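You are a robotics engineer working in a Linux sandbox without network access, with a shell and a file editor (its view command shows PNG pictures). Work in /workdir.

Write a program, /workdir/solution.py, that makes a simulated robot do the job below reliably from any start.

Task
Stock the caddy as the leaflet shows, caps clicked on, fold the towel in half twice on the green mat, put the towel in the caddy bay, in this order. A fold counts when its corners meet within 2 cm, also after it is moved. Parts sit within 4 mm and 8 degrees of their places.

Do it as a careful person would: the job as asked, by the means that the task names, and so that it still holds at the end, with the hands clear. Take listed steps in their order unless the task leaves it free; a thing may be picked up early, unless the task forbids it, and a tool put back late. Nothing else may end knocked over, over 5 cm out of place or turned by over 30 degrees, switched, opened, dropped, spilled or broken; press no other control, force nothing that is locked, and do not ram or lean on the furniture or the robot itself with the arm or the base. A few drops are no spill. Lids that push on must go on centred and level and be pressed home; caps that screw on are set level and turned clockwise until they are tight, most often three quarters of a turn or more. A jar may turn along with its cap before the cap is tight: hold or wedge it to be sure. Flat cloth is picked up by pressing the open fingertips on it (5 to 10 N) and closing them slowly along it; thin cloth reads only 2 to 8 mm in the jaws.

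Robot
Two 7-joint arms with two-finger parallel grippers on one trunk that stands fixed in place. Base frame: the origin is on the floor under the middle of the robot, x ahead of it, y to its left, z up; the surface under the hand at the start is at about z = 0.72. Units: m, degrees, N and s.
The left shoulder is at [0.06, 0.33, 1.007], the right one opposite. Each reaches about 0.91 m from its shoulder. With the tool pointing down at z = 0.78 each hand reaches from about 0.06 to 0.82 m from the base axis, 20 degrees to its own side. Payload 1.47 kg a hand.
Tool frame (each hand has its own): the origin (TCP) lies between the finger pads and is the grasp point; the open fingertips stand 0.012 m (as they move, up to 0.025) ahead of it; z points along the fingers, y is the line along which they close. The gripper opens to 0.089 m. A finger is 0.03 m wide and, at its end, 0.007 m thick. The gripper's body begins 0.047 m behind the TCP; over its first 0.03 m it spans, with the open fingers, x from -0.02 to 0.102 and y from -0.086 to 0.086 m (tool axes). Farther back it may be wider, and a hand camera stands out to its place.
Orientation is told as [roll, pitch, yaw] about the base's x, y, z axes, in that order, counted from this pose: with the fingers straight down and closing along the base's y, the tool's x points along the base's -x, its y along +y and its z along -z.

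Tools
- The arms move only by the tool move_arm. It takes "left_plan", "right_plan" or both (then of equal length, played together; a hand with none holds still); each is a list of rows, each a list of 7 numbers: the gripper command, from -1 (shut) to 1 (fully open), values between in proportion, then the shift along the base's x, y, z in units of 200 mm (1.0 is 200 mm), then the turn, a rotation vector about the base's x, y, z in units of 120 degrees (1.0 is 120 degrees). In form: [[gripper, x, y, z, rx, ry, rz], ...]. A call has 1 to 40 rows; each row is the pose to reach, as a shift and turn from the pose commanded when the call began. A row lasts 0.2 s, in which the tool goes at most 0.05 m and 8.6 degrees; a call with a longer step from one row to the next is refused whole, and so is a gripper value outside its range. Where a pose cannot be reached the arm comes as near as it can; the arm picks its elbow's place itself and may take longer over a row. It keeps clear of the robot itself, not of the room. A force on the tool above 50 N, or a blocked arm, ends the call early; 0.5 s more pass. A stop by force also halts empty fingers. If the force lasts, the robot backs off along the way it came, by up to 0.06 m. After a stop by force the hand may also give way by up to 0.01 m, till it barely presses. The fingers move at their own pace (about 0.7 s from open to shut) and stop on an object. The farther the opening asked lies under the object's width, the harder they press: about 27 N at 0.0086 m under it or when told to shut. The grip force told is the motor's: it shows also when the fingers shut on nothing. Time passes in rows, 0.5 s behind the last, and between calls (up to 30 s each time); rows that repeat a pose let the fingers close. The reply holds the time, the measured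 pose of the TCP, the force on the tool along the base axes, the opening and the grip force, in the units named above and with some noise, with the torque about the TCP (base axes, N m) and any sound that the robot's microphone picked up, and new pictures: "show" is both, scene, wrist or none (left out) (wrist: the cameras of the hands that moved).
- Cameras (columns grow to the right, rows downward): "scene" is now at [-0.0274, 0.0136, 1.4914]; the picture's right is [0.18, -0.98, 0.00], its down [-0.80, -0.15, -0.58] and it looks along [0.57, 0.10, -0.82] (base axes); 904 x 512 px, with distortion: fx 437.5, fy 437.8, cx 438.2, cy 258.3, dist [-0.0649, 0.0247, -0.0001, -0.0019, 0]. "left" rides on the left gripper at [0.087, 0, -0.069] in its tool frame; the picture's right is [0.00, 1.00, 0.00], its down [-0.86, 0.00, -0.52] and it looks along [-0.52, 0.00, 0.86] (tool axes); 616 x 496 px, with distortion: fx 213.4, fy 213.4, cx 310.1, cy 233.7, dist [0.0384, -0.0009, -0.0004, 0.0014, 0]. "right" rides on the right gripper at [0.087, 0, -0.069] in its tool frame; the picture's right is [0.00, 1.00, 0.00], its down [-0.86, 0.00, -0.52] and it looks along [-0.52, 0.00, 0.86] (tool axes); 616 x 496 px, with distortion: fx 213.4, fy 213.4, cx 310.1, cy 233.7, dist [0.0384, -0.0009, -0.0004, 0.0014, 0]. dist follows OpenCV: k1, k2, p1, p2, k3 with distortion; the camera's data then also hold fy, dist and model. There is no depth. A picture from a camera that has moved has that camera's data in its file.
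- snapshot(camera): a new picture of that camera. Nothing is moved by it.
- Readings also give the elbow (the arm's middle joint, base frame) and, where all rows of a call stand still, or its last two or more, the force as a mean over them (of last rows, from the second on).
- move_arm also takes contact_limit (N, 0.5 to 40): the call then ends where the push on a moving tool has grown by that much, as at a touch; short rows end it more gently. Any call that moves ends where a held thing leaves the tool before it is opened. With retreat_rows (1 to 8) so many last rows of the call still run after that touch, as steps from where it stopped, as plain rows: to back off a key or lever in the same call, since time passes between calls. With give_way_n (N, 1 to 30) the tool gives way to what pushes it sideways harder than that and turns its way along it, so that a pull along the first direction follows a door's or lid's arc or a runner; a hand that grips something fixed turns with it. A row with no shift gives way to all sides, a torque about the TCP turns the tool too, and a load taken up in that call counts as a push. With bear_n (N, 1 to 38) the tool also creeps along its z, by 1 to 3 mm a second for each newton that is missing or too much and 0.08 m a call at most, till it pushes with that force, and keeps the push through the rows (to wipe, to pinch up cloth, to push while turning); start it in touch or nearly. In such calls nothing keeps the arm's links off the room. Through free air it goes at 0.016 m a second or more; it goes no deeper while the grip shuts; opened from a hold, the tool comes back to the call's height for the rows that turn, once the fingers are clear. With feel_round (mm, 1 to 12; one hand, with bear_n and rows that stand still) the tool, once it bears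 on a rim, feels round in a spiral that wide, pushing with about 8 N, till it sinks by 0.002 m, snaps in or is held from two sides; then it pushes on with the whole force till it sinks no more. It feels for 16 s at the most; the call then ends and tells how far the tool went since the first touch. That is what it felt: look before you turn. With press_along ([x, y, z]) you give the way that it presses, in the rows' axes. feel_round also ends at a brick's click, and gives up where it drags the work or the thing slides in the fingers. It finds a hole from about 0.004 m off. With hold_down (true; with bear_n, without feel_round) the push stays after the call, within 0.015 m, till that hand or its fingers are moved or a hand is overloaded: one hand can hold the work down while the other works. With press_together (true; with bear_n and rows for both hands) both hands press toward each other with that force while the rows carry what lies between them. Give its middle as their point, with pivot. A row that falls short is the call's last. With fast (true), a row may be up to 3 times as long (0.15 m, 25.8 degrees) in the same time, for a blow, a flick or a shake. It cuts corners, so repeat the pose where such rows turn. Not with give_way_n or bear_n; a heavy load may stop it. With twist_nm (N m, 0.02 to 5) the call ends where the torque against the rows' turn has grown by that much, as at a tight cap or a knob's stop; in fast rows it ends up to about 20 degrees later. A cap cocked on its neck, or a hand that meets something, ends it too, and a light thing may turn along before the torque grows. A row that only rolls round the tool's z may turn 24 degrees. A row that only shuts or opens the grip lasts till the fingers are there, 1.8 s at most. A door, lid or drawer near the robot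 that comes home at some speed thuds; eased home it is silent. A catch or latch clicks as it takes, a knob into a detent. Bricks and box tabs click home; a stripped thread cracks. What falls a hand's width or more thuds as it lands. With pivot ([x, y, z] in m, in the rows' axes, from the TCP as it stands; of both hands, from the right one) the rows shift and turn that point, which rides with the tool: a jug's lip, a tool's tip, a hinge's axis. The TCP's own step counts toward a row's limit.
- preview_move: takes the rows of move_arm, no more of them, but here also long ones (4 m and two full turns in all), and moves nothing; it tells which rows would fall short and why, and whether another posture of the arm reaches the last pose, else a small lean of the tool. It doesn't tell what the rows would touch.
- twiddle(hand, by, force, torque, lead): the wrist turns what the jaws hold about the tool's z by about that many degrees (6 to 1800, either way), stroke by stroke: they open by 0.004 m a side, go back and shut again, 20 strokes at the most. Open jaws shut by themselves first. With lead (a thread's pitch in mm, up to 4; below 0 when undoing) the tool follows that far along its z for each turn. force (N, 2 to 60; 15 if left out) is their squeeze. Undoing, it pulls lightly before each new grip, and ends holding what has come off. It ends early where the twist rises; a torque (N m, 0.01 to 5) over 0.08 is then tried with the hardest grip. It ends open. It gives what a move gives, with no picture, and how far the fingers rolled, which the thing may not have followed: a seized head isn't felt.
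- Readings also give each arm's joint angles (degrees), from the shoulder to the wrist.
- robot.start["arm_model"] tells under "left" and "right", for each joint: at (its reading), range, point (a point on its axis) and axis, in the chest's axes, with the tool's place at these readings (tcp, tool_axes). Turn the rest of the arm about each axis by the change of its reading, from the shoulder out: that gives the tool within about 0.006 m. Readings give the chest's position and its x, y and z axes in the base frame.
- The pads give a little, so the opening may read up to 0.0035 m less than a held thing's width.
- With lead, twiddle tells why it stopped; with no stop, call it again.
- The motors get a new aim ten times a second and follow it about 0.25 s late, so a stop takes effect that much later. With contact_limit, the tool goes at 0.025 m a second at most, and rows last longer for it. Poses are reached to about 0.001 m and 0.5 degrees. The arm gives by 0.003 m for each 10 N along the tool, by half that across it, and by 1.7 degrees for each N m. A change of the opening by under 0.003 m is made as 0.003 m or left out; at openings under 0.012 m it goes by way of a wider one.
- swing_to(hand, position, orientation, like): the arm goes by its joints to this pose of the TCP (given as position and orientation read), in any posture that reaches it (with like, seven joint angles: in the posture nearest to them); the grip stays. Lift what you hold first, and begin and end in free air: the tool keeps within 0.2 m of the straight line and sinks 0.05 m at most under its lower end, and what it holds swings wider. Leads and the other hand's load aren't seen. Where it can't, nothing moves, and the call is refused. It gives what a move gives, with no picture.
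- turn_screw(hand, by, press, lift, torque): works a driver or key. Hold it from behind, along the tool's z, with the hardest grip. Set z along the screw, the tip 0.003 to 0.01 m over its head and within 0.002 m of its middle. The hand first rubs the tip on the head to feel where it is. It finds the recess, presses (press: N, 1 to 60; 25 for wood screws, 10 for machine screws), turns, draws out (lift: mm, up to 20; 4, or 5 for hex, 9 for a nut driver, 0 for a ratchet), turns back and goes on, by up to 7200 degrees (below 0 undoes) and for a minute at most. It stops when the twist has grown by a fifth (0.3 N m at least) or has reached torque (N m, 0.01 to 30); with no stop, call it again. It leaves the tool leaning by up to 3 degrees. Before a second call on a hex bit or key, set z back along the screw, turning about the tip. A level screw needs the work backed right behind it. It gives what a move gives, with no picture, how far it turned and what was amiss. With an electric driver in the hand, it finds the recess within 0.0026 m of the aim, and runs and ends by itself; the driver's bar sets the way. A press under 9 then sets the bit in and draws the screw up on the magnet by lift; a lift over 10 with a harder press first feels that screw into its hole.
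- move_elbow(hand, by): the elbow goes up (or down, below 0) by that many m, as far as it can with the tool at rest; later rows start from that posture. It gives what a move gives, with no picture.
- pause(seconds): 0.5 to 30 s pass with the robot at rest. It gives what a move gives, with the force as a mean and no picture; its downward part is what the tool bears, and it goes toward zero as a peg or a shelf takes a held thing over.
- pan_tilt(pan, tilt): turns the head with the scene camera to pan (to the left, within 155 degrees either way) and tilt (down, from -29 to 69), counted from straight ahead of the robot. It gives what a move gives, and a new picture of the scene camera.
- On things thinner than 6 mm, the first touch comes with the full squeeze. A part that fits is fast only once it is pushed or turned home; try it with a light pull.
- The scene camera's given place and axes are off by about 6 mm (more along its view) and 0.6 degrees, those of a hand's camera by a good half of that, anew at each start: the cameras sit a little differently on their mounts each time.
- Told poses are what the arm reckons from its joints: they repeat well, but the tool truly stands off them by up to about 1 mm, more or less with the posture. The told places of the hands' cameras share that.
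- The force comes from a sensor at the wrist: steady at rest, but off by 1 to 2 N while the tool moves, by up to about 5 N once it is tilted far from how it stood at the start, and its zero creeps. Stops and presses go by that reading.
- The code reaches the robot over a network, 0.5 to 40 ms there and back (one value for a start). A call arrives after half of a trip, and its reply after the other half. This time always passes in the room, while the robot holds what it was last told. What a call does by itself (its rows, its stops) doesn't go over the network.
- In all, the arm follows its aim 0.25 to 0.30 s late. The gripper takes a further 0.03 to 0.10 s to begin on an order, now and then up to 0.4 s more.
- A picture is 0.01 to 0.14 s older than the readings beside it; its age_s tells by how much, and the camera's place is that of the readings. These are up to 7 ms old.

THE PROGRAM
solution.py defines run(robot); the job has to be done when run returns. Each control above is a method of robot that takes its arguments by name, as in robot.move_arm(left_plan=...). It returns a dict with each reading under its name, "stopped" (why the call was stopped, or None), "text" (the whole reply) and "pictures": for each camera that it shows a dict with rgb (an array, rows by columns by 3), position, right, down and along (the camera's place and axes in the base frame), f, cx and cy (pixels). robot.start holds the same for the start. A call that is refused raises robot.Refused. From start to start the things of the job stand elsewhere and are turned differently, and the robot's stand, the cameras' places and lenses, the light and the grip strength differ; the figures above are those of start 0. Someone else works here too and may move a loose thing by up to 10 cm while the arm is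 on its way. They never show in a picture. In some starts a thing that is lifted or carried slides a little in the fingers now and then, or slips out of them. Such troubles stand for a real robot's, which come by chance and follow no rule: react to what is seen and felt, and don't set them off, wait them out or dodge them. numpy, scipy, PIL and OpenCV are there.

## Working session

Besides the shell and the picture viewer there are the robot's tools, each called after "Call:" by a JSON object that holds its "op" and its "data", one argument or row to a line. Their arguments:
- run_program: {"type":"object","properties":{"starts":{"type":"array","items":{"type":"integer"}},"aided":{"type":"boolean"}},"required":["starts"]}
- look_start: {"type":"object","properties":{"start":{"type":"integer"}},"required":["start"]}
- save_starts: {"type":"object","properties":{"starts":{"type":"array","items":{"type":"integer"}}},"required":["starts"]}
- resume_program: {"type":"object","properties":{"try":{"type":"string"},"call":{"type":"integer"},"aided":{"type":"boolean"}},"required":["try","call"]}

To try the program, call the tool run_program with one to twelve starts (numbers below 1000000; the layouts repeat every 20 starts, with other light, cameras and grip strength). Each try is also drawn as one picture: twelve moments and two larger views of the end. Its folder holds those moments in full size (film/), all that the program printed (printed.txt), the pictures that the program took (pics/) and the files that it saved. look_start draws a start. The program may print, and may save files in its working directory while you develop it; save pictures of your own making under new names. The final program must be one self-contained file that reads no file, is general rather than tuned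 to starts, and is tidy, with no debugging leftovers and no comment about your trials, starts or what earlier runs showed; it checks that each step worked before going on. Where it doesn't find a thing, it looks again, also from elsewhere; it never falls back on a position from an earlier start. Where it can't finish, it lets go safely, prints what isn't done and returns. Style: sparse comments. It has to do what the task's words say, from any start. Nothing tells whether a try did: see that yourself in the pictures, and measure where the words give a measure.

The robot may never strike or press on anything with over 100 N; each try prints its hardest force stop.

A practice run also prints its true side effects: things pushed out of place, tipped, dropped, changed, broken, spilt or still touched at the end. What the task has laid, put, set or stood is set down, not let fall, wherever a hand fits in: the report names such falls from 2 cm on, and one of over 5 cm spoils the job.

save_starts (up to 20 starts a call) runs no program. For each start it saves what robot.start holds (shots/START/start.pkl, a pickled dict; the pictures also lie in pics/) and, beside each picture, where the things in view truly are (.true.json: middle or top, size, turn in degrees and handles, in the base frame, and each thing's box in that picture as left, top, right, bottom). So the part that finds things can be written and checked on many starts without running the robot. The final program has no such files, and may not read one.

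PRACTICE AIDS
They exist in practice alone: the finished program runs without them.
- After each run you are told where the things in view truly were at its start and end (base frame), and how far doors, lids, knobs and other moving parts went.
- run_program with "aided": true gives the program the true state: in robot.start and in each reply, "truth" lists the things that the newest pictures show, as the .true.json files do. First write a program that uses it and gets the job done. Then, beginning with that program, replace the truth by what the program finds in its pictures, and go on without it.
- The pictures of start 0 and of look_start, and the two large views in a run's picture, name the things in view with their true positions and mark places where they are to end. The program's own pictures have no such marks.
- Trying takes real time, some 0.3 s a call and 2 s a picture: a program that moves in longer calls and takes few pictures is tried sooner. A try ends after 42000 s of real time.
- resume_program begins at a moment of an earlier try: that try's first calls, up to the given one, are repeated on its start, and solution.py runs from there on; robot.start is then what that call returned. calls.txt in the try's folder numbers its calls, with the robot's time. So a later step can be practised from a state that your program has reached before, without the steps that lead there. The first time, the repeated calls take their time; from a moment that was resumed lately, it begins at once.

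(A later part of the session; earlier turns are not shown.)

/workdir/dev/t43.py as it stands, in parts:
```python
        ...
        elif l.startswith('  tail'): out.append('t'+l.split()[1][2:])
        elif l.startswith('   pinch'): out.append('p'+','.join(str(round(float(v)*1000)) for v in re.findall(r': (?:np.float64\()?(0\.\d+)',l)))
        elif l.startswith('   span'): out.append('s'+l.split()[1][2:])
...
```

Call:
{"op": "run_program", "data": {
  "starts": [320,321,322,323,325,326,327,329,330,331,334,337],
  "aided": true
}}

```text
start 320: the program ran to its end; ended at 800 s after 444 calls; force stops 0; side effects: kit towel is still touched; picture: runs/053_start320/film.png
truly, at the start (base frame, m): cleaning caddy middle [0.64, -0.042, 0.738], turned -91.0 degrees; air duster can middle [0.457, 0.109, 0.8], turned -141.0 degrees; wipes pot middle [0.469, -0.127, 0.761], turned 5.0 degrees; blue spray bottle middle [0.367, 0.034, 0.772], turned 158.0 degrees; green spray bottle middle [0.481, 0.011, 0.772], turned -17.0 degrees; swab tube middle [0.387, 0.1, 0.759], turned 162.0 degrees; keyboard brush middle [0.346, -0.156, 0.76], turned -71.0 degrees; label remover bottle middle [0.323, 0.108, 0.757], turned -101.0 degrees; blue spray cap middle [0.344, -0.104, 0.733], turned 50.0 degrees; green spray cap middle [0.372, -0.278, 0.733], turned -128.0 degrees; red spray cap middle [0.436, -0.066, 0.733], turned -24.0 degrees; teal pot lid middle [0.407, -0.209, 0.728], turned 98.0 degrees; towel middle [0.52, 0.37, 0.741], its own corners [[0.562, 0.406, 0.723], [0.575, 0.302, 0.741], [0.547, 0.266, 0.723], [0.405, 0.326, 0.723]], 25% lying open; green mat top [0.56, 0.35, 0.722], turned -90.0 degrees; caddy bay top [0.64, 0.028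, 0.725], turned -91.0 degrees
truly, at the end (base frame, m): cleaning caddy middle [0.64, -0.042, 0.738], turned -90.0 degrees; air duster can middle [0.711, -0.111, 0.805], turned -141.0 degrees; wipes pot middle [0.709, -0.182, 0.766], turned 5.0 degrees; blue spray bottle middle [0.639, -0.112, 0.777], turned 159.0 degrees; green spray bottle middle [0.64, -0.181, 0.777], turned -16.0 degrees; swab tube middle [0.568, -0.099, 0.764], turned 162.0 degrees; keyboard brush middle [0.569, -0.145, 0.765], turned -72.0 degrees; label remover bottle middle [0.568, -0.19, 0.762], turned -101.0 degrees; blue spray cap middle [0.639, -0.112, 0.821], turned 2.0 degrees; green spray cap middle [0.64, -0.181, 0.821], turned -128.0 degrees; red spray cap middle [0.711, -0.111, 0.878], turned -25.0 degrees; teal pot lid middle [0.709, -0.182, 0.804], turned 98.0 degrees; towel middle [0.431, 0.482, 0.734], its own corners [[0.422, 0.511, 0.741], [0.47, 0.562, 0.728], [0.464, 0.575, 0.722], [0.447, 0.571, 0.74]], 23% lying open; green mat top [0.56, 0.35, 0.722], turned -90.0 degrees; caddy bay top [0.64, 0.028, 0.725], turned -90.0 degrees

start 321: the program ran to its end; ended at 865 s after 465 calls; force stops 0; side effects: kit towel is still touched; picture: runs/053_start321/film.png
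truly, at the start (base frame, m): cleaning caddy middle [0.688, -0.146, 0.738], turned -92.0 degrees; air duster can middle [0.489, 0.053, 0.8], turned -48.0 degrees; wipes pot middle [0.478, -0.197, 0.761], turned 5.0 degrees; blue spray bottle middle [0.466, -0.106, 0.772], turned 170.0 degrees; green spray bottle middle [0.515, -0.035, 0.772], turned 105.0 degrees; swab tube middle [0.454, -0.033, 0.759], turned -104.0 degrees; keyboard brush middle [0.376, -0.101, 0.76], turned -109.0 degrees; label remover bottle middle [0.381, 0.051, 0.757], turned -56.0 degrees; blue spray cap middle [0.405, -0.231, 0.733], turned 77.0 degrees; green spray cap middle [0.384, -0.161, 0.733], turned -41.0 degrees; red spray cap middle [0.402, -0.306, 0.733], turned -13.0 degrees; teal pot lid middle [0.52, -0.3, 0.728], turned -87.0 degrees; towel middle [0.614, 0.317, 0.738], its own corners [[0.626, 0.364, 0.723], [0.71, 0.255, 0.723], [0.718, 0.245, 0.723], [0.47, 0.278, 0.723]], 31% lying open; green mat top [0.61, 0.3, 0.722], turned -90.0 degrees; caddy bay top [0.69, -0.076, 0.725], turned -92.0 degrees
truly, at the end (base frame, m): cleaning caddy middle [0.688, -0.146, 0.738], turned -92.0 degrees; air duster can middle [0.758, -0.218, 0.805], turned -44.0 degrees; wipes pot middle [0.754, -0.289, 0.766], turned 6.0 degrees; blue spray bottle middle [0.686, -0.216, 0.777], turned 168.0 degrees; green spray bottle middle [0.684, -0.286, 0.777], turned 101.0 degrees; swab tube middle [0.615, -0.201, 0.764], turned -104.0 degrees; keyboard brush middle [0.614, -0.248, 0.765], turned -109.0 degrees; label remover bottle middle [0.613, -0.294, 0.762], turned -56.0 degrees; blue spray cap middle [0.686, -0.216, 0.821], turned 77.0 degrees; green spray cap middle [0.684, -0.286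, 0.821], turned -40.0 degrees; red spray cap middle [0.758, -0.218, 0.878], turned -42.0 degrees; teal pot lid middle [0.754, -0.289, 0.804], turned -72.0 degrees; towel middle [0.674, 0.357, 0.735], its own corners [[0.564, 0.25, 0.752], [0.707, 0.414, 0.723], [0.714, 0.378, 0.723], [0.558, 0.242, 0.767]], 33% lying open; green mat top [0.61, 0.3, 0.722], turned -90.0 degrees; caddy bay top [0.69, -0.076, 0.725], turned -92.0 degrees
Looking again: the green cap is not where it was.
Looking again: the towel is not where it was.
Looking again: no corner of the towel came free.

start 322: the program ran to its end; ended at 1120 s after 602 calls; force stops 0; side effects: kit towel is still touched; picture: runs/053_start322/film.png
truly, at the start (base frame, m): cleaning caddy middle [0.645, -0.17, 0.738], turned -88.0 degrees; air duster can middle [0.42, 0.004, 0.8], turned -12.0 degrees; wipes pot middle [0.436, -0.22, 0.761], turned 5.0 degrees; blue spray bottle middle [0.393, -0.152, 0.772], turned -2.0 degrees; green spray bottle middle [0.479, -0.127, 0.772], turned -2.0 degrees; swab tube middle [0.351, -0.301, 0.759], turned 92.0 degrees; keyboard brush middle [0.384, -0.356, 0.76], turned -135.0 degrees; label remover bottle middle [0.39, -0.065, 0.757], turned 38.0 degrees; blue spray cap middle [0.34, -0.101, 0.733], turned 177.0 degrees; green spray cap middle [0.37, -0.242, 0.733], turned -146.0 degrees; red spray cap middle [0.327, -0.353, 0.733], turned -12.0 degrees; teal pot lid middle [0.472, -0.326, 0.728], turned -70.0 degrees; towel middle [0.505, 0.295, 0.74], its own corners [[0.535, 0.346, 0.723], [0.598, 0.261, 0.76], [0.581, 0.204, 0.723], [0.371, 0.29, 0.723]], 30% lying open; green mat top [0.56, 0.25, 0.722], turned -90.0 degrees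; caddy bay top [0.643, -0.1, 0.725], turned -88.0 degrees
truly, at the end (base frame, m): cleaning caddy middle [0.645, -0.17, 0.738], turned -88.0 degrees; air duster can middle [0.719, -0.236, 0.805], turned -13.0 degrees; wipes pot middle [0.72, -0.306, 0.766], turned 4.0 degrees; blue spray bottle middle [0.647, -0.239, 0.777], turned -1.0 degrees; green spray bottle middle [0.649, -0.309, 0.777], turned -2.0 degrees; swab tube middle [0.575, -0.229, 0.764], turned 110.0 degrees; keyboard brush middle [0.578, -0.275, 0.765], turned -135.0 degrees; label remover bottle middle [0.579, -0.321, 0.762], turned 38.0 degrees; blue spray cap middle [0.647, -0.239, 0.821], turned 178.0 degrees; green spray cap middle [0.649, -0.309, 0.821], turned -148.0 degrees; teal pot lid middle [0.72, -0.306, 0.804], turned -69.0 degrees; towel middle [0.647, -0.051, 0.744], its own corners [[0.727, 0.1, 0.723], [0.718, 0.019, 0.73], [0.546, -0.181, 0.735], [0.611, -0.168, 0.769]], 30% lying open; green mat top [0.56, 0.25, 0.722], turned -90.0 degrees; caddy bay top [0.643, -0.1, 0.725], turned -88.0 degrees; leaflet middle [0.968, -0.036, 0.853], turned -87.0 degrees

start 323: the program ran to its end; ended at 795 s after 508 calls; force stops 0; side effects: kit towel is still touched; picture: runs/053_start323/film.png
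truly, at the start (base frame, m): cleaning caddy middle [0.641, -0.196, 0.738], turned -93.0 degrees; air duster can middle [0.468, -0.001, 0.8], turned 73.0 degrees; wipes pot middle [0.439, -0.258, 0.761], turned 18.0 degrees; blue spray bottle middle [0.473, -0.161, 0.772], turned -34.0 degrees; green spray bottle middle [0.407, -0.075, 0.772], turned 11.0 degrees; swab tube middle [0.347, -0.109, 0.759], turned -91.0 degrees; keyboard brush middle [0.395, -0.354, 0.76], turned -154.0 degrees; label remover bottle middle [0.465, -0.101, 0.757], turned 14.0 degrees; blue spray cap middle [0.333, -0.241, 0.733], turned 173.0 degrees; green spray cap middle [0.455, -0.341, 0.733], turned 17.0 degrees; red spray cap middle [0.407, -0.164, 0.733], turned -59.0 degrees; teal pot lid middle [0.332, -0.345, 0.728], turned -174.0 degrees; towel middle [0.565, 0.224, 0.74], its own corners [[0.59, 0.273, 0.723], [0.652, 0.198, 0.754], [0.633, 0.128, 0.723], [0.428, 0.217, 0.723]], 29% lying open; green mat top [0.56, 0.25, 0.722], turned -90.0 degrees; caddy bay top [0.645, -0.126, 0.725], turned -93.0 degrees
truly, at the end (base frame, m): cleaning caddy middle [0.639, -0.189, 0.738], turned -95.0 degrees; air duster can middle [0.707, -0.263, 0.805], turned 72.0 degrees; wipes pot middle [0.699, -0.334, 0.766], turned 18.0 degrees; blue spray bottle middle [0.634, -0.257, 0.777], turned -35.0 degrees; green spray bottle middle [0.629, -0.327, 0.777], turned 10.0 degrees; swab tube middle [0.565, -0.24, 0.764], turned -159.0 degrees; keyboard brush middle [0.56, -0.286, 0.765], turned -156.0 degrees; label remover bottle middle [0.557, -0.332, 0.762], turned 13.0 degrees; blue spray cap middle [0.634, -0.257, 0.821], turned 172.0 degrees; green spray cap middle [0.629,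 -0.327, 0.821], turned 28.0 degrees; red spray cap middle [0.707, -0.263, 0.878], turned -57.0 degrees; teal pot lid middle [0.699, -0.334, 0.804], turned 152.0 degrees; towel middle [0.563, 0.224, 0.741], its own corners [[0.59, 0.273, 0.723], [0.653, 0.197, 0.754], [0.619, 0.118, 0.723], [0.432, 0.213, 0.76]], 27% lying open; green mat top [0.56, 0.25, 0.722], turned -90.0 degrees; caddy bay top [0.645, -0.12, 0.725], turned -95.0 degrees
Looking again: the swab tube slipped out.
Looking again: the swab tube did not go in.
Looking again: the fingers did not get the remover.
Looking again: the fingers did not get the remover.
Looking again: the fingers did not get the remover.
Looking again: the fingers did not get the remover.
Looking again: the fingers did not get the remover.
Looking again: the fingers did not get the remover.
Looking again: the fingers did not get the remover.
Looking again: the fingers did not get the remover.
Looking again: the fingers did not get the remover.
Looking again: the fingers did not get the remover.
Looking again: the fingers did not get the remover.
Looking again: the fingers did not get the remover.
Looking again: the fingers did not get the remover.
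Looking again: the fingers did not get the remover.
Looking again: the fingers did not get the remover.
Looking again: the fingers did not get the remover.
FAILED the remover could not be put in its place

start 325: the program ran to its end; ended at 882 s after 473 calls; force stops 0; side effects: kit towel is still touched; picture: runs/053_start325/film.png
truly, at the start (base frame, m): cleaning caddy middle [0.7, -0.185, 0.738], turned -89.0 degrees; air duster can middle [0.458, -0.03, 0.8], turned -7.0 degrees; wipes pot middle [0.449, -0.215, 0.761], turned -173.0 degrees; blue spray bottle middle [0.54, -0.165, 0.772], turned -4.0 degrees; green spray bottle middle [0.473, -0.101, 0.772], turned 92.0 degrees; swab tube middle [0.428, -0.155, 0.759], turned -88.0 degrees; keyboard brush middle [0.49, -0.297, 0.76], turned 47.0 degrees; label remover bottle middle [0.39, -0.03, 0.757], turned 13.0 degrees; blue spray cap middle [0.523, -0.03, 0.733], turned -146.0 degrees; green spray cap middle [0.517, -0.238, 0.733], turned 106.0 degrees; red spray cap middle [0.408, -0.314, 0.733], turned -41.0 degrees; teal pot lid middle [0.49, -0.371, 0.728], turned 178.0 degrees; towel middle [0.615, 0.231, 0.74], its own corners [[0.645, 0.286, 0.723], [0.687, 0.172, 0.748], [0.696, 0.148, 0.723], [0.453, 0.239, 0.723]], 32% lying open; green mat top [0.61, 0.25, 0.722], turned -90.0 degrees; caddy bay top [0.699, -0.115, 0.725], turned -89.0 degrees
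truly, at the end (base frame, m): cleaning caddy middle [0.7, -0.185, 0.738], turned -89.0 degrees; air duster can middle [0.774, -0.252, 0.805], turned -7.0 degrees; wipes pot middle [0.774, -0.323, 0.766], turned -173.0 degrees; blue spray bottle middle [0.702, -0.253, 0.777], turned -4.0 degrees; green spray bottle middle [0.703, -0.324, 0.777], turned 93.0 degrees; swab tube middle [0.631, -0.243, 0.764], turned -88.0 degrees; keyboard brush middle [0.631, -0.289, 0.765], turned 48.0 degrees; label remover bottle middle [0.632, -0.333, 0.762], turned 12.0 degrees; blue spray cap middle [0.702, -0.253, 0.821], turned -149.0 degrees; green spray cap middle [0.703, -0.324, 0.821], turned 76.0 degrees; red spray cap middle [0.774, -0.252, 0.878], turned -72.0 degrees; teal pot lid middle [0.774, -0.323, 0.804], turned 178.0 degrees; towel middle [0.622, 0.344, 0.743], its own corners [[0.641, 0.287, 0.733], [0.553, 0.37, 0.723], [0.556, 0.4, 0.736], [0.64, 0.417, 0.756]], 16% lying open; green mat top [0.61, 0.25, 0.722], turned -90.0 degrees; caddy bay top [0.699, -0.115, 0.725], turned -89.0 degrees
Looking again: the towel is not where it was.

start 326: the program ran to its end; ended at 845 s after 473 calls; force stops 0; side effects: kit towel is still touched; picture: runs/053_start326/film.png
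truly, at the start (base frame, m): cleaning caddy middle [0.735, -0.253, 0.738], turned -86.0 degrees; air duster can middle [0.465, -0.091, 0.8], turned 73.0 degrees; wipes pot middle [0.559, -0.374, 0.761], turned -7.0 degrees; blue spray bottle middle [0.554, -0.262, 0.772], turned -156.0 degrees; green spray bottle middle [0.55, -0.121, 0.772], turned -168.0 degrees; swab tube middle [0.481, -0.355, 0.759], turned -14.0 degrees; keyboard brush middle [0.423, -0.186, 0.76], turned -38.0 degrees; label remover bottle middle [0.487, -0.176, 0.757], turned -178.0 degrees; blue spray cap middle [0.555, -0.185, 0.733], turned 131.0 degrees; green spray cap middle [0.489, -0.267, 0.733], turned -48.0 degrees; red spray cap middle [0.446, -0.414, 0.733], turned -52.0 degrees; teal pot lid middle [0.557, -0.458, 0.728], turned -10.0 degrees; towel middle [0.63, 0.098, 0.74], its own corners [[0.65, 0.141, 0.723], [0.716, 0.068, 0.752], [0.704, 0.002, 0.723], [0.507, 0.107, 0.723]], 29% lying open; green mat top [0.66, 0.15, 0.722], turned -90.0 degrees; caddy bay top [0.729, -0.184, 0.725], turned -86.0 degrees
truly, at the end (base frame, m): cleaning caddy middle [0.742, -0.264, 0.738], turned -87.0 degrees; air duster can middle [0.819, -0.329, 0.805], turned 71.0 degrees; wipes pot middle [0.823, -0.399, 0.766], turned -7.0 degrees; blue spray bottle middle [0.747, -0.333, 0.777], turned -157.0 degrees; green spray bottle middle [0.751, -0.403, 0.777], turned -169.0 degrees; swab tube middle [0.676, -0.325, 0.764], turned -16.0 degrees; keyboard brush middle [0.678, -0.37, 0.765], turned -38.0 degrees; label remover bottle middle [0.681, -0.416, 0.762], turned -179.0 degrees; blue spray cap middle [0.747, -0.333, 0.821], turned 129.0 degrees; green spray cap middle [0.751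, -0.403, 0.821], turned -48.0 degrees; red spray cap middle [0.819, -0.329, 0.878], turned -54.0 degrees; teal pot lid middle [0.823, -0.399, 0.804], turned -11.0 degrees; towel middle [0.631, 0.117, 0.73], its own corners [[0.766, 0.058, 0.723], [0.583, 0.273, 0.737], [0.646, 0.272, 0.767], [0.768, 0.038, 0.723]], 46% lying open; green mat top [0.66, 0.15, 0.722], turned -90.0 degrees; caddy bay top [0.738, -0.194, 0.725], turned -87.0 degrees
Looking again: the swab tube did not go in.
Looking again: the fingers did not get both layers.
Looking again: the fingers did not get both layers.
Looking again: the fingers did not get both layers.

start 327: the program ran to its end; ended at 867 s after 473 calls; force stops 0; side effects: kit towel is still touched; picture: runs/053_start327/film.png
truly, at the start (base frame, m): cleaning caddy middle [0.694, -0.186, 0.738], turned -93.0 degrees; air duster can middle [0.514, -0.045, 0.8], turned -14.0 degrees; wipes pot middle [0.498, -0.289, 0.761], turned -5.0 degrees; blue spray bottle middle [0.427, -0.218, 0.772], turned 80.0 degrees; green spray bottle middle [0.452, -0.132, 0.772], turned 78.0 degrees; swab tube middle [0.519, -0.204, 0.759], turned 115.0 degrees; keyboard brush middle [0.381, -0.153, 0.76], turned -125.0 degrees; label remover bottle middle [0.42, 0.007, 0.757], turned 17.0 degrees; blue spray cap middle [0.43, -0.053, 0.733], turned -65.0 degrees; green spray cap middle [0.379, -0.075, 0.733], turned 72.0 degrees; red spray cap middle [0.4, -0.333, 0.733], turned -71.0 degrees; teal pot lid middle [0.5, -0.373, 0.728], turned 121.0 degrees; towel middle [0.593, 0.273, 0.74], its own corners [[0.629, 0.301, 0.723], [0.66, 0.211, 0.732], [0.618, 0.168, 0.723], [0.485, 0.355, 0.723]], 29%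 lying open; green mat top [0.61, 0.25, 0.722], turned -90.0 degrees; caddy bay top [0.698, -0.116, 0.725], turned -93.0 degrees
truly, at the end (base frame, m): cleaning caddy middle [0.694, -0.186, 0.738], turned -93.0 degrees; air duster can middle [0.762, -0.259, 0.805], turned -15.0 degrees; wipes pot middle [0.758, -0.329, 0.766], turned -5.0 degrees; blue spray bottle middle [0.691, -0.255, 0.777], turned 71.0 degrees; green spray bottle middle [0.688, -0.325, 0.777], turned 78.0 degrees; swab tube middle [0.621, -0.24, 0.764], turned 114.0 degrees; keyboard brush middle [0.619, -0.286, 0.765], turned -123.0 degrees; label remover bottle middle [0.618, -0.332, 0.762], turned 17.0 degrees; blue spray cap middle [0.691, -0.255, 0.821], turned -80.0 degrees; green spray cap middle [0.688, -0.325, 0.821], turned 72.0 degrees; red spray cap middle [0.762, -0.259, 0.878], turned -100.0 degrees; teal pot lid middle [0.758, -0.329, 0.804], turned 121.0 degrees; towel middle [0.607, 0.366, 0.743], its own corners [[0.679, 0.283, 0.732], [0.541, 0.416, 0.756], [0.545, 0.393, 0.791], [0.624, 0.392, 0.761]], 14% lying open; green mat top [0.61, 0.25, 0.722], turned -90.0 degrees; caddy bay top [0.698, -0.116, 0.725], turned -93.0 degrees
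Looking again: the lid is not where it was.
Looking again: the towel is not where it was.
Looking again: a hand did not get there.

start 329: the program ran to its end; ended at 778 s after 439 calls; force stops 0; side effects: kit towel is still touched; picture: runs/053_start329/film.png
truly, at the start (base frame, m): cleaning caddy middle [0.631, -0.169, 0.738], turned 88.0 degrees; air duster can middle [0.461, 0.017, 0.8], turned -13.0 degrees; wipes pot middle [0.429, -0.263, 0.761], turned 1.0 degrees; blue spray bottle middle [0.391, -0.149, 0.772], turned -78.0 degrees; green spray bottle middle [0.466, -0.053, 0.772], turned -83.0 degrees; swab tube middle [0.394, -0.005, 0.759], turned -16.0 degrees; keyboard brush middle [0.354, -0.305, 0.76], turned -98.0 degrees; label remover bottle middle [0.354, -0.091, 0.757], turned -143.0 degrees; blue spray cap middle [0.481, -0.135, 0.733], turned 1.0 degrees; green spray cap middle [0.336, -0.21, 0.733], turned 55.0 degrees; red spray cap middle [0.321, -0.372, 0.733], turned -138.0 degrees; teal pot lid middle [0.445, -0.343, 0.728], turned -147.0 degrees; towel middle [0.544, 0.229, 0.745], its own corners [[0.581, 0.255, 0.723], [0.578, 0.144, 0.744], [0.582, 0.116, 0.725], [0.492, 0.307, 0.79]], 21% lying open; caddy bay top [0.629, -0.239, 0.725], turned 88.0 degrees
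truly, at the end (base frame, m): cleaning caddy middle [0.631, -0.169, 0.738], turned 88.0 degrees; air duster can middle [0.562, -0.098, 0.805], turned -14.0 degrees; wipes pot middle [0.563, -0.029, 0.766], turned 2.0 degrees; blue spray bottle middle [0.634, -0.1, 0.777], turned -76.0 degrees; green spray bottle middle [0.636, -0.03, 0.777], turned -83.0 degrees; swab tube middle [0.704, -0.115, 0.764], turned -16.0 degrees; keyboard brush middle [0.705, -0.068, 0.765], turned -99.0 degrees; label remover bottle middle [0.706, -0.023, 0.762], turned -157.0 degrees; blue spray cap middle [0.634, -0.1, 0.821], turned 15.0 degrees; green spray cap middle [0.636, -0.03, 0.821], turned 61.0 degrees; red spray cap middle [0.562, -0.098, 0.878], turned -153.0 degrees; teal pot lid middle [0.563, -0.029, 0.804], turned -147.0 degrees; towel middle [0.402, 0.403, 0.736], its own corners [[0.449, 0.489, 0.712], [0.451, 0.48, 0.72], [0.442, 0.486, 0.712], [0.433, 0.464, 0.708]], 21% lying open; green mat top [0.56, 0.25, 0.722], turned -90.0 degrees; caddy bay top [0.629, -0.239, 0.725], turned 88.0 degrees
Looking again: the pot is not where it was.
Looking again: the remover slipped out.
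Looking again: the towel is not where it was.

start 330: the program ran to its end; ended at 687 s after 384 calls; force stops 0; side effects: none; picture: runs/053_start330/film.png
truly, at the start (base frame, m): cleaning caddy middle [0.755, -0.104, 0.738], turned -89.0 degrees; air duster can middle [0.54, 0.046, 0.8], turned -5.0 degrees; wipes pot middle [0.565, -0.176, 0.761], turned -11.0 degrees; blue spray bottle middle [0.568, -0.1, 0.772], turned -2.0 degrees; green spray bottle middle [0.56, -0.028, 0.772], turned -45.0 degrees; swab tube middle [0.438, -0.042, 0.759], turned 131.0 degrees; keyboard brush middle [0.481, -0.299, 0.76], turned 176.0 degrees; label remover bottle middle [0.469, 0.014, 0.757], turned 67.0 degrees; blue spray cap middle [0.5, -0.192, 0.733], turned 155.0 degrees; green spray cap middle [0.486, -0.122, 0.733], turned -139.0 degrees; red spray cap middle [0.43, -0.222, 0.733], turned -71.0 degrees; teal pot lid middle [0.544, -0.27, 0.728], turned -122.0 degrees; towel middle [0.651, 0.348, 0.741], its own corners [[0.686, 0.389, 0.723], [0.717, 0.287, 0.736], [0.708, 0.254, 0.723], [0.525, 0.357, 0.723]], 28% lying open; green mat top [0.66, 0.3, 0.722], turned -90.0 degrees; caddy bay top [0.753, -0.034, 0.725], turned -89.0 degrees
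truly, at the end (base frame, m): cleaning caddy middle [0.755, -0.104, 0.738], turned -88.0 degrees; air duster can middle [0.829, -0.17, 0.805], turned -4.0 degrees; wipes pot middle [0.831, -0.241, 0.766], turned -14.0 degrees; blue spray bottle middle [0.757, -0.173, 0.777], turned -2.0 degrees; green spray bottle middle [0.759, -0.243, 0.777], turned -60.0 degrees; swab tube middle [0.686, -0.164, 0.764], turned 131.0 degrees; keyboard brush middle [0.687, -0.21, 0.765], turned 176.0 degrees; label remover bottle middle [0.69, -0.255, 0.762], turned 67.0 degrees; blue spray cap middle [0.757, -0.173, 0.821], turned 151.0 degrees; green spray cap middle [0.759, -0.243, 0.821], turned -139.0 degrees; red spray cap middle [0.829, -0.17, 0.878], turned -65.0 degrees; teal pot lid middle [0.831, -0.241, 0.804], turned -91.0 degrees; towel middle [0.731, -0.031, 0.729], its own corners [[0.679, -0.13, 0.726], [0.686, -0.123, 0.736], [0.68, -0.125, 0.736], [0.678, -0.127, 0.728]], 26% lying open; green mat top [0.66, 0.3, 0.722], turned -90.0 degrees; caddy bay top [0.753, -0.034, 0.725], turned -88.0 degrees
Looking again: the lid is not where it was.

start 331: the program ran to its end; ended at 802 s after 423 calls; force stops 0; side effects: kit towel is still touched; picture: runs/053_start331/film.png
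truly, at the start (base frame, m): cleaning caddy middle [0.648, -0.208, 0.738], turned -92.0 degrees; air duster can middle [0.444, -0.073, 0.8], turned 5.0 degrees; wipes pot middle [0.465, -0.314, 0.761], turned 143.0 degrees; blue spray bottle middle [0.389, -0.174, 0.772], turned 22.0 degrees; green spray bottle middle [0.466, -0.202, 0.772], turned -15.0 degrees; swab tube middle [0.411, -0.233, 0.759], turned -4.0 degrees; keyboard brush middle [0.387, -0.323, 0.76], turned -53.0 degrees; label remover bottle middle [0.459, -0.138, 0.757], turned -73.0 degrees; blue spray cap middle [0.348, -0.09, 0.733], turned 55.0 degrees; green spray cap middle [0.335, -0.405, 0.733], turned -4.0 degrees; red spray cap middle [0.347, -0.239, 0.733], turned 142.0 degrees; teal pot lid middle [0.43, -0.395, 0.728], turned 97.0 degrees; towel middle [0.527, 0.119, 0.74], its own corners [[0.548, 0.159, 0.723], [0.592, 0.056, 0.742], [0.606, 0.028, 0.729], [0.427, 0.14, 0.723]], 27% lying open; green mat top [0.56, 0.2, 0.722], turned -90.0 degrees; caddy bay top [0.65, -0.138, 0.725], turned -92.0 degrees
truly, at the end (base frame, m): cleaning caddy middle [0.648, -0.208, 0.738], turned -92.0 degrees; air duster can middle [0.718, -0.278, 0.805], turned 5.0 degrees; wipes pot middle [0.714, -0.349, 0.766], turned 144.0 degrees; blue spray bottle middle [0.646, -0.277, 0.777], turned 21.0 degrees; green spray bottle middle [0.643, -0.346, 0.777], turned -15.0 degrees; swab tube middle [0.576, -0.263, 0.764], turned -4.0 degrees; keyboard brush middle [0.575, -0.307, 0.765], turned -53.0 degrees; label remover bottle middle [0.573, -0.354, 0.762], turned -72.0 degrees; blue spray cap middle [0.646, -0.277, 0.821], turned 56.0 degrees; green spray cap middle [0.643, -0.346, 0.821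], turned -3.0 degrees; red spray cap middle [0.718, -0.278, 0.878], turned 58.0 degrees; teal pot lid middle [0.714, -0.349, 0.804], turned 83.0 degrees; towel middle [0.459, 0.156, 0.73], its own corners [[0.612, -0.007, 0.759], [0.373, 0.081, 0.723], [0.437, 0.353, 0.741], [0.358, 0.14, 0.734]], 45% lying open; green mat top [0.56, 0.2, 0.722], turned -90.0 degrees; caddy bay top [0.65, -0.138, 0.725], turned -92.0 degrees; leaflet middle [0.947, -0.148, 0.853], turned -105.0 degrees

start 334: the program ran to its end; ended at 827 s after 457 calls; force stops 0; side effects: kit towel is still touched; picture: runs/053_start334/film.png
truly, at the start (base frame, m): cleaning caddy middle [0.702, -0.304, 0.738], turned -87.0 degrees; air duster can middle [0.508, -0.107, 0.8], turned -18.0 degrees; wipes pot middle [0.464, -0.347, 0.761], turned -8.0 degrees; blue spray bottle middle [0.478, -0.254, 0.772], turned 46.0 degrees; green spray bottle middle [0.525, -0.189, 0.772], turned -12.0 degrees; swab tube middle [0.405, -0.098, 0.759], turned -36.0 degrees; keyboard brush middle [0.404, -0.481, 0.76], turned -95.0 degrees; label remover bottle middle [0.387, -0.222, 0.757], turned -91.0 degrees; blue spray cap middle [0.468, -0.181, 0.733], turned -152.0 degrees; green spray cap middle [0.395, -0.277, 0.733], turned -97.0 degrees; red spray cap middle [0.391, -0.342, 0.733], turned 101.0 degrees; teal pot lid middle [0.489, -0.443, 0.728], turned -171.0 degrees; towel middle [0.568, 0.113, 0.741], its own corners [[0.582, 0.162, 0.723], [0.657, 0.074, 0.753], [0.656, 0.046, 0.723], [0.425, 0.087, 0.723]], 29% lying open; green mat top [0.61, 0.15, 0.722], turned -90.0 degrees; caddy bay top [0.698, -0.234, 0.725], turned -87.0 degrees
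truly, at the end (base frame, m): cleaning caddy middle [0.702, -0.304, 0.738], turned -87.0 degrees; air duster can middle [0.777, -0.369, 0.805], turned -18.0 degrees; wipes pot middle [0.78, -0.44, 0.766], turned -8.0 degrees; blue spray bottle middle [0.706, -0.373, 0.777], turned 46.0 degrees; green spray bottle middle [0.709, -0.443, 0.777], turned -12.0 degrees; swab tube middle [0.634, -0.365, 0.764], turned -36.0 degrees; keyboard brush middle [0.637, -0.411, 0.765], turned -95.0 degrees; label remover bottle middle [0.64, -0.457, 0.762], turned -90.0 degrees; blue spray cap middle [0.706, -0.373, 0.821], turned -151.0 degrees; green spray cap middle [0.709, -0.443, 0.821], turned -143.0 degrees; red spray cap middle [0.777, -0.369, 0.878], turned 71.0 degrees; teal pot lid middle [0.78, -0.44, 0.804], turned -171.0 degrees; towel middle [0.571, 0.168, 0.727], its own corners [[0.67, -0.035, 0.733], [0.412, 0.057, 0.723], [0.477, 0.356, 0.748], [0.73, 0.24, 0.725]], 86% lying open; green mat top [0.61, 0.15, 0.722], turned -90.0 degrees; caddy bay top [0.698, -0.234, 0.725], turned -87.0 degrees
Looking again: the towel is not where it was.
Looking again: the towel is not where it was.

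start 337: the program ran to its end; ended at 782 s after 429 calls; force stops 0; side effects: kit towel is still touched; picture: runs/053_start337/film.png
truly, at the start (base frame, m): cleaning caddy middle [0.645, -0.308, 0.738], turned -89.0 degrees; air duster can middle [0.463, -0.149, 0.8], turned -7.0 degrees; wipes pot middle [0.468, -0.441, 0.761], turned -11.0 degrees; blue spray bottle middle [0.362, -0.391, 0.772], turned -86.0 degrees; green spray bottle middle [0.481, -0.323, 0.772], turned 175.0 degrees; swab tube middle [0.335, -0.276, 0.759], turned -61.0 degrees; keyboard brush middle [0.399, -0.442, 0.76], turned 94.0 degrees; label remover bottle middle [0.469, -0.215, 0.757], turned 117.0 degrees; blue spray cap middle [0.431, -0.516, 0.733], turned 69.0 degrees; green spray cap middle [0.359, -0.176, 0.733], turned -107.0 degrees; red spray cap middle [0.407, -0.326, 0.733], turned -163.0 degrees; teal pot lid middle [0.335, -0.48, 0.728], turned -79.0 degrees; towel middle [0.571, 0.037, 0.741], its own corners [[0.601, 0.079, 0.723], [0.619, -0.04, 0.736], [0.638, -0.054, 0.723], [0.43, 0.056, 0.723]], 30% lying open; green mat top [0.56, 0.1, 0.722], turned -90.0 degrees; caddy bay top [0.644, -0.238, 0.725], turned -89.0 degrees
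truly, at the end (base frame, m): cleaning caddy middle [0.645, -0.308, 0.738], turned -89.0 degrees; air duster can middle [0.72, -0.375, 0.805], turned -8.0 degrees; wipes pot middle [0.721, -0.446, 0.766], turned -11.0 degrees; blue spray bottle middle [0.647, -0.377, 0.777], turned -41.0 degrees; green spray bottle middle [0.65, -0.447, 0.777], turned 175.0 degrees; swab tube middle [0.576, -0.367, 0.764], turned -44.0 degrees; keyboard brush middle [0.577, -0.412, 0.765], turned 94.0 degrees; label remover bottle middle [0.579, -0.458, 0.762], turned 116.0 degrees; blue spray cap middle [0.647, -0.377, 0.821], turned 69.0 degrees; green spray cap middle [0.65, -0.447, 0.821], turned -104.0 degrees; red spray cap middle [0.72, -0.375, 0.878], turned 167.0 degrees; teal pot lid middle [0.721, -0.446, 0.804], turned -85.0 degrees; towel middle [0.645, 0.137, 0.739], its own corners [[0.553, 0.001, 0.756], [0.664, 0.188, 0.728], [0.656, 0.229, 0.723], [0.565, 0.009, 0.747]], 25% lying open; green mat top [0.56, 0.1, 0.722], turned -90.0 degrees; caddy bay top [0.644, -0.238, 0.725], turned -89.0 degrees
Looking again: the towel is not where it was.
Looking again: no corner of the towel came free.
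```

```bash
cd /workdir; for s in 320 321 322 325; do echo "== $s"; grep -E "STOCKED|STEP|EVEN|beside|hem|SQUARE|pushed [0-9]|  out |shut|laid|released|BAY|MISSED|DONE|END|!!|quad|seams|tail|round" runs/053_start$s/log.txt | sed -n '/STOCKED/,$p' | sed -E 's/quad \[\[.*\]\] /quad /; s/np.float64//g' | cut -c1-190; done
```

```text
== 320
STOCKED 283.9
STEP 311.5 loose
   quad sides [0.174 0.137 0.183 0.189] skew 0.046 gaps [0.015 0.008 0.002 0.021] filled 0.950
  tail 0.405 35 true corner 1 at 4 z 0.727
  tail 0.416 38 true corner 3 at 3 z 0.725
  seams {'left': 12, 'right': 23} right ['true corner 2 at 2 z 0.724', 'true corner 0 at 1 z 0.723']
STEP 455.1 loose
   quad sides [0.368 0.279 0.341 0.283] skew 0.065 gaps [0.009 0.02  0.011 0.011] filled 0.982
  tail 0.43 48 true corner 2 at 3 z 0.723
  tail 0.424 46 true corner 0 at 5 z 0.729
  seams {'left': 48, 'right': 42} left ['true corner 1 at 2 z 0.723', 'true corner 3 at 22 z 0.737']
   !! 561.4 ['stopped in row 2 (left hand): the held thing left the tool; the commanded pose is now the measured one'] [[52, 16, -38, 146, 111, 11, -111]]
STEP 600.4 loose
   quad sides [0.357 0.292 0.345 0.28 ] skew 0.006 gaps [0.014 0.022 0.007 0.001] filled 0.992
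STEP 641.6 strip
   quad sides [0.301 0.173 0.301 0.176] skew 0.002 gaps [0.004 0.005 0.    0.   ] filled 1.035
   EVEN 647.9 seen [5, -3] 5 true [[1, 6], [1, 2]] z [8, 9, 7, 1]
   EVEN 657.9 seen [5, 11] 0 true [[3, -1], [10, -3]] z [7, 9, 8, 1]
   EVEN 668.0 seen [6, 4] -4 true [[3, -1], [4, -7]] z [7, 8, 8, 1]
   beside 0.0
   hem 694.7 max 263 plies [[-3, 2], [-261, 24], [-263, 12]] z [9, 9, 34, 12] [0.0075, 0.0041] {} true over 
STEP 719.7 packet
   quad sides [0.15  0.181 0.153 0.182] skew 0.008 gaps [0.007 0.006 0.007 0.001] filled 1.043
   SQUARE 725.0 plies [[-2, 4], [-11, 13], [-161, 103]] z [7, 7, 18, 18] max 192 seen top [-18, 2] corner [0, -3] lowest [4, -4]
   SQUARE 734.6 plies [[-2, 3], [5, 10], [-145, 103]] z [6, 6, 16, 26] max 179 seen top [-3, -5] corner [12, -5] lowest [4, -4]
   pushed 745.8 max 149 plies [[8, 4], [15, 11], [-110, 90]] z [4, 3, 14, 34] [0.08, 0.0] {} true over [-16, -11, -9, -156]
   out 750.3 max 143 plies [[7, 4], [13, 11], [-104, 92]] z [4, 3, 15, 12] [0.0296, 0.0] {'over': 0.0} true over [-16, -12, -10, -152]
   pushed 759.4 max 109 plies [[13, 1], [22, 7], [-27, 100]] z [1, -5, 8, 19] [0.0792, 0.0] {} true over [3, 14, 19, -70]
   out 763.0 max 107 plies [[14, 1], [22, 7], [-25, 94]] z [1, -5, 9, 31] [0.0296, 0.0] {'over': 0.03} true over [3, 14, 19, -66]
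   round 769.3 max 107 plies [[14, 1], [22, 7], [-25, 94]] z [1, -5, 9, 31] [0.0745, 0.0] {} true over [3, 14, 19, -66]
   shut 774.4 max 105 plies [[14, 1], [23, 6], [-26, 93]] z [1, 3, 5, 34] [0.0029, 0.0] {'grip': 26.9} true over 
STEP 781.9 spoilt
   quad sides [0.145 0.181 0.152 0.194] skew 0.042 gaps [0.023 0.008 0.027 0.017] filled 0.933
END 799.5
== 321
STOCKED 320.2
STEP 350.3 loose
   quad sides [0.17  0.146 0.231 0.206] skew 0.041 gaps [0.019 0.013 0.027 0.028] filled 0.913
  tail 0.403 41 true corner 1 at 7 z 0.728
  tail 0.41 47 true corner 3 at 3 z 0.726
  seams {'left': 8, 'right': 22} right ['true corner 2 at 4 z 0.723', 'true corner 0 at 3 z 0.723']
STEP 498.9 loose
   quad sides [0.34  0.279 0.35  0.295] skew 0.009 gaps [0.005 0.003 0.007 0.007] filled 1.000
STEP 542.7 strip
   quad sides [0.29  0.152 0.312 0.185] skew 0.004 gaps [0.002 0.001 0.001 0.021] filled 0.992
   EVEN 551.2 seen [32, -3] -17 true [[30, -17], [-5, -17]] z [1, 6, 5, 5]
   EVEN 561.5 seen [6, 6] -13 true [[5, -5], [1, -13]] z [1, 7, 1, 6]
   EVEN 571.4 seen [4, 7] -2 true [[3, -1], [1, -4]] z [2, 6, 1, 4]
   beside 0.0
   hem 601.0 max 263 plies [[-9, -6], [-259, 40], [-259, 37]] z [3, 2, 23, 15] [0.0037, 0.0025] {} true over 
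STEP 627.5 packet
   quad sides [0.141 0.18  0.151 0.169] skew 0.013 gaps [0.009 0.002 0.003 0.001] filled 1.042
   SQUARE 633.0 plies [[-9, -7], [-8, 12], [-25, 0]] z [3, 2, 19, 14] max 28 seen top [-29, -7] corner [-1, -7] lowest [0, 0]
   SQUARE 643.7 plies [[-2, -2], [8, 20], [-4, 11]] z [1, 2, 17, 15] max 28 seen top [-3, 13] corner [8, -4] lowest [0, 0]
   SQUARE 653.4 plies [[-3, -3], [7, 18], [-7, 4]] z [1, 2, 18, 15] max 28 seen top [-8, 5] corner [8, -4] lowest [0, 0]
   pushed 665.1 max 33 plies [[10, -1], [21, 21], [7, 6]] z [1, 1, 15, 15] [0.08, 0.0] {} true over [-31, -22, -23, -28]
MISSED 668.9 the towel is not where it was
STEP 675.3 packet
   quad sides [0.118 0.181 0.117 0.167] skew 0.005 gaps [0.008 0.003 0.001 0.005] filled 1.003
STEP 675.3 spoilt
   quad sides [0.119 0.174 0.118 0.188] skew 0.005 gaps [0.001 0.01  0.007 0.003] filled 0.954
  tail 0.24 66 true corner 1 at 127 z 0.723
  tail 0.296 74 true corner 3 at 3 z 0.723
  tail 0.294 43 true corner 1 at 60 z 0.723
  tail 0.304 59 true corner 3 at 3 z 0.723
MISSED 839.2 no corner of the towel came free
STEP 851.8 loose
   quad sides [0.287 0.165 0.285 0.163] skew 0.129 gaps [0.032 0.013 0.034 0.023] filled 0.850
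   !! 862.4 ['stopped in row 3 (left hand): the held thing left the tool; the commanded pose is now the measured one'] [[13, 27, 0, 124, -54, 28, 110]]
END 865.4
== 322
STOCKED 293.6
STEP 324.2 loose
   quad sides [0.26  0.145 0.174 0.19 ] skew 0.025 gaps [0.029 0.054 0.013 0.021] filled 0.899
  tail 0.399 35 true corner 1 at 7 z 0.726
  tail 0.403 43 true corner 3 at 5 z 0.723
  seams {'left': 6, 'right': 16} right ['true corner 2 at 21 z 0.738', 'true corner 0 at 5 z 0.723']
STEP 473.3 loose
   quad sides [0.355 0.272 0.322 0.294] skew 0.033 gaps [0.009 0.009 0.009 0.009] filled 0.991
STEP 512.2 strip
   quad sides [0.299 0.178 0.305 0.173] skew 0.012 gaps [0.003 0.019 0.009 0.017] filled 1.008
   EVEN 519.2 seen [35, -3] -22 true [[32, -13], [-15, -19]] z [1, 13, 2, 15]
   EVEN 530.2 seen [10, 4] -11 true [[10, 0], [2, -12]] z [1, 4, 1, 6]
   EVEN 541.5 seen [8, 8] -5 true [[8, 3], [4, -9]] z [3, 3, 1, 4]
   beside 0.0
   hem 565.6 max 266 plies [[-1, 9], [-261, 22], [-265, 15]] z [1, 3, 25, 17] [0.0099, 0.0041] {} true over 
STEP 592.4 packet
   quad sides [0.155 0.184 0.158 0.166] skew 0.021 gaps [0.005 0.005 0.006 0.002] filled 1.046
   SQUARE 597.2 plies [[2, 8], [-36, 14], [-37, 2]] z [1, 2, 15, 19] max 43 seen top [-25, 0] corner [1, 0] lowest [0, 0]
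   SQUARE 606.8 plies [[3, 9], [-23, 17], [-23, 8]] z [1, 1, 15, 21] max 33 seen top [-32, 0] corner [3, 0] lowest [0, 0]
   SQUARE 616.4 plies [[16, 14], [2, 23], [3, 15]] z [3, 1, 15, 19] max 26 seen top [-6, 12] corner [15, 0] lowest [-1, -1]
   pushed 627.4 max 28 plies [[20, 17], [6, 25], [9, 17]] z [3, 1, 14, 18] [0.0795, 0.0] {} true over [-16, -7, -23, -17]
   out 631.2 max 28 plies [[20, 17], [3, 25], [5, 16]] z [2, 1, 14, 19] [0.0299, 0.0] {'over': 0.002} true over [-16, -7, -26, -20]
   pushed 639.4 max 37 plies [[26, 21], [22, 26], [24, 17]] z [0, -16, 11, 15] [0.08, 0.0] {} true over [7, 19, 13, 19]
   out 643.1 max 37 plies [[26, 21], [21, 26], [23, 18]] z [0, -16, 12, 16] [0.0304, 0.0] {'over': 0.033} true over [7, 19, 12, 18]
   round 648.3 max 37 plies [[26, 21], [21, 26], [23, 18]] z [0, -16, 12, 16] [0.0748, 0.0] {} true over [7, 19, 12, 18]
   shut 667.0 max 31 plies [[26, 17], [23, 21], [21, 17]] z [-1, 2, 2, 3] [0.0041, 0.0] {'grip': 5.7} true over 
   laid 681.5 max 257 plies [[165, -196], [163, -196], [167, -194]] z [12, 33, 28, 28] [0.0041, 0.0] {} true over 
   released 684.8 max 267 plies [[161, -200], [174, -200], [178, -200]] z [11, 29, 13, 13] [0.02, 0.0] {} true over 
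STEP 689.2 packet
STEP 689.2 spoilt
   quad sides [0.191 0.179 0.251 0.094] skew 0.118 gaps [0.001 0.004 0.036 0.014] filled 0.949
  tail 0.172 82 true corner 1 at 36 z 0.724
  tail 0.329 49 true corner 3 at 6 z 0.736
  tail 0.4 42 true corner 1 at 5 z 0.723
   !! 802.3 ['stopped in row 2 (right hand): the held thing left the tool; the commanded pose is now the measured one'] [[58, 38, -6, 113, -21, 5, 34]]
  seams {'left': 19, 'right': 7} left ['true corner 0 at 6 z 0.726', 'true corner 2 at 7 z 0.723']
STEP 876.5 loose
   quad sides [0.335 0.277 0.346 0.29 ] skew 0.026 gaps [0.027 0.005 0.009 0.007] filled 0.978
STEP 915.0 strip
   quad sides [0.291 0.169 0.305 0.172] skew 0.011 gaps [0.012 0.003 0.014 0.006] filled 0.998
   EVEN 922.1 seen [-3, 34] 20 true [[-4, 27], [37, 9]] z [16, 16, 7, 7]
   EVEN 934.2 seen [3, 1] -6 true [[2, 12], [9, -13]] z [17, 18, 5, 6]
   beside 0.0
   hem 963.0 max 268 plies [[-12, 2], [-259, -18], [-266, -25]] z [5, 17, 44, 18] [0.0107, 0.0043] {} true over 
STEP 989.2 packet
   quad sides [0.143 0.184 0.145 0.168] skew 0.020 gaps [0.007 0.002 0.007 0.002] filled 1.032
   SQUARE 994.3 plies [[-8, 4], [5, 15], [-77, 31]] z [2, 15, 8, 5] max 84 seen top [4, 17] corner [4, -1] lowest [0, -2]
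   SQUARE 1004.8 plies [[-8, 4], [4, 13], [-83, 24]] z [2, 15, 8, 5] max 88 seen top [3, 13] corner [3, -1] lowest [0, -2]
   SQUARE 1014.4 plies [[-9, 3], [2, 10], [-88, 20]] z [2, 15, 11, 6] max 90 seen top [0, 10] corner [0, -2] lowest [0, -2]
   pushed 1025.9 max 62 plies [[7, 4], [10, 8], [-50, 20]] z [1, 11, 2, 12] [0.08, 0.0] {} true over [-8, -4, -3, -61]
   out 1030.2 max 71 plies [[6, 3], [11, 9], [-59, 22]] z [1, 11, 1, 6] [0.0299, 0.0] {'over': 0.006} true over [-8, -4, -3, -70]
   pushed 1038.6 max 45 plies [[10, 1], [12, 6], [-29, 24]] z [1, 8, 4, 7] [0.0795, 0.0] {} true over [-7, 1, 1, -44]
   out 1042.9 max 51 plies [[12, 2], [14, 6], [-35, 22]] z [1, 9, 5, 9] [0.0304, 0.0] {'over': 0.006} true over [-7, 2, 2, -48]
   pushed 1051.2 max 31 plies [[9, 2], [17, 4], [3, 20]] z [1, -12, -7, 12] [0.0803, 0.0] {} true over [6, 13, 19, -2]
   out 1054.8 max 29 plies [[6, 3], [16, 4], [-2, 19]] z [-2, -13, -8, 9] [0.0296, 0.0] {'over': 0.039} true over [6, 10, 18, -5]
   round 1059.8 max 29 plies [[6, 3], [16, 4], [-2, 19]] z [-2, -13, -8, 9] [0.0751, 0.0] {} true over [6, 10, 18, -5]
   shut 1078.7 max 31 plies [[10, 3], [13, 4], [-6, 22]] z [-2, -10, 0, 8] [0.0052, 0.0] {'grip': 5.9} true over 
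   laid 1094.0 max 308 plies [[244, -168], [248, -179], [80, -25]] z [1, 28, 29, 12] [0.0049, 0.0] {} true over 
   released 1098.1 max 336 plies [[256, -186], [234, -239], [83, -26]] z [1, 18, 28, 9] [0.0197, 0.0] {} true over 
STEP 1101.9 packet
STEP 1101.9 spoilt
   quad sides [0.136 0.328 0.123 0.258] skew 0.022 gaps [0.038 0.025 0.036 0.001] filled 0.795
END 1120.2
== 325
STOCKED 290.3
STEP 317.3 loose
   quad sides [0.288 0.146 0.211 0.202] skew 0.085 gaps [0.017 0.065 0.016 0.033] filled 0.883
  tail 0.409 41 true corner 1 at 6 z 0.725
  tail 0.41 12 true corner 3 at 4 z 0.723
  seams {'left': 5, 'right': 14} right ['true corner 2 at 4 z 0.723', 'true corner 0 at 5 z 0.723']
STEP 465.2 loose
   quad sides [0.354 0.282 0.332 0.294] skew 0.036 gaps [0.007 0.012 0.016 0.01 ] filled 0.984
STEP 504.7 strip
   quad sides [0.298 0.177 0.312 0.173] skew 0.017 gaps [0.002 0.011 0.001 0.023] filled 1.013
   EVEN 511.1 seen [33, -3] -21 true [[31, -19], [-3, -23]] z [1, 3, 1, 3]
   EVEN 521.5 seen [6, 5] -14 true [[3, -3], [2, -19]] z [2, 5, 1, 3]
   EVEN 531.4 seen [4, 6] 0 true [[1, 2], [4, -4]] z [3, 3, 1, 1]
   beside 0.0
   hem 560.4 max 263 plies [[-6, -5], [-261, 22], [-261, 20]] z [1, 1, 28, 21] [0.0044, 0.0044] {} true over 
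STEP 588.5 packet
   quad sides [0.143 0.181 0.152 0.18 ] skew 0.006 gaps [0.011 0.002 0.003 0.006] filled 1.037
   SQUARE 593.3 plies [[-5, -6], [-16, 0], [-25, -6]] z [1, 2, 20, 12] max 28 seen top [-26, -8] corner [0, -8] lowest [-1, -2]
   SQUARE 602.9 plies [[-4, -6], [-2, 7], [-7, 4]] z [1, 2, 19, 15] max 21 seen top [-8, 8] corner [3, -7] lowest [-1, -2]
   pushed 614.2 max 28 plies [[4, -3], [9, 8], [5, 6]] z [-7, -8, 17, 12] [0.0804, 0.0] {} true over [17, 22, 21, 18]
   out 617.9 max 27 plies [[4, -3], [9, 8], [5, 6]] z [-7, -7, 17, 12] [0.03, 0.0] {'over': 0.029} true over [17, 22, 21, 18]
   round 624.6 max 27 plies [[4, -3], [9, 8], [5, 6]] z [-7, -7, 17, 12] [0.0744, 0.0] {} true over [17, 22, 21, 18]
   shut 634.4 max 22 plies [[5, -3], [20, 9], [6, 6]] z [2, 3, 5, 4] [0.004, 0.0] {'grip': 25.4} true over 
   laid 649.6 max 21 plies [[-1, -3], [-14, -16], [-6, -6]] z [38, 40, 41, 33] [0.004, 0.0] {} true over 
   released 653.0 max 25 plies [[2, -7], [-10, -21], [-3, -14]] z [15, 15, 5, 4] [0.02, 0.0] {} true over 
STEP 657.6 packet
   quad sides [0.153 0.163 0.16  0.183] skew 0.007 gaps [0.008 0.001 0.007 0.001] filled 1.051
   BAY 663.2 plies [[3, -7], [-6, -22], [0, -14]] z [15, 15, 5, 4] max 25 seen top [3, 4] corner [3, -22] lowest 
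STEP 668.1 spoilt
   quad sides [0.157 0.167 0.167 0.184] skew 0.008 gaps [0.011 0.001 0.009 0.005] filled 1.002
  tail 0.206 46 true corner 0 at 61 z 0.724
  tail 0.363 38 true corner 2 at 8 z 0.73
   !! 778.3 ['stopped in row 4 (left hand): the held thing left the tool; the commanded pose is now the measured one'] [[51, 17, -35, 145, -54, 15, 114]]
  tail 0.409 49 true corner 0 at 8 z 0.735
  seams {'left': 18, 'right': 17} right ['true corner 1 at 3 z 0.723', 'true corner 3 at 10 z 0.742']
   !! 837.2 ['stopped in row 9 (right hand): the held thing left the tool; the commanded pose is now the measured one'] [[59, 65, -5, 62, 0, 29, 10]]
MISSED 840.7 the towel is not where it was
STEP 862.6 loose
   quad sides [0.186 0.173 0.135 0.147] skew 0.047 gaps [0.033 0.042 0.011 0.003] filled 0.902
END 882.2
```

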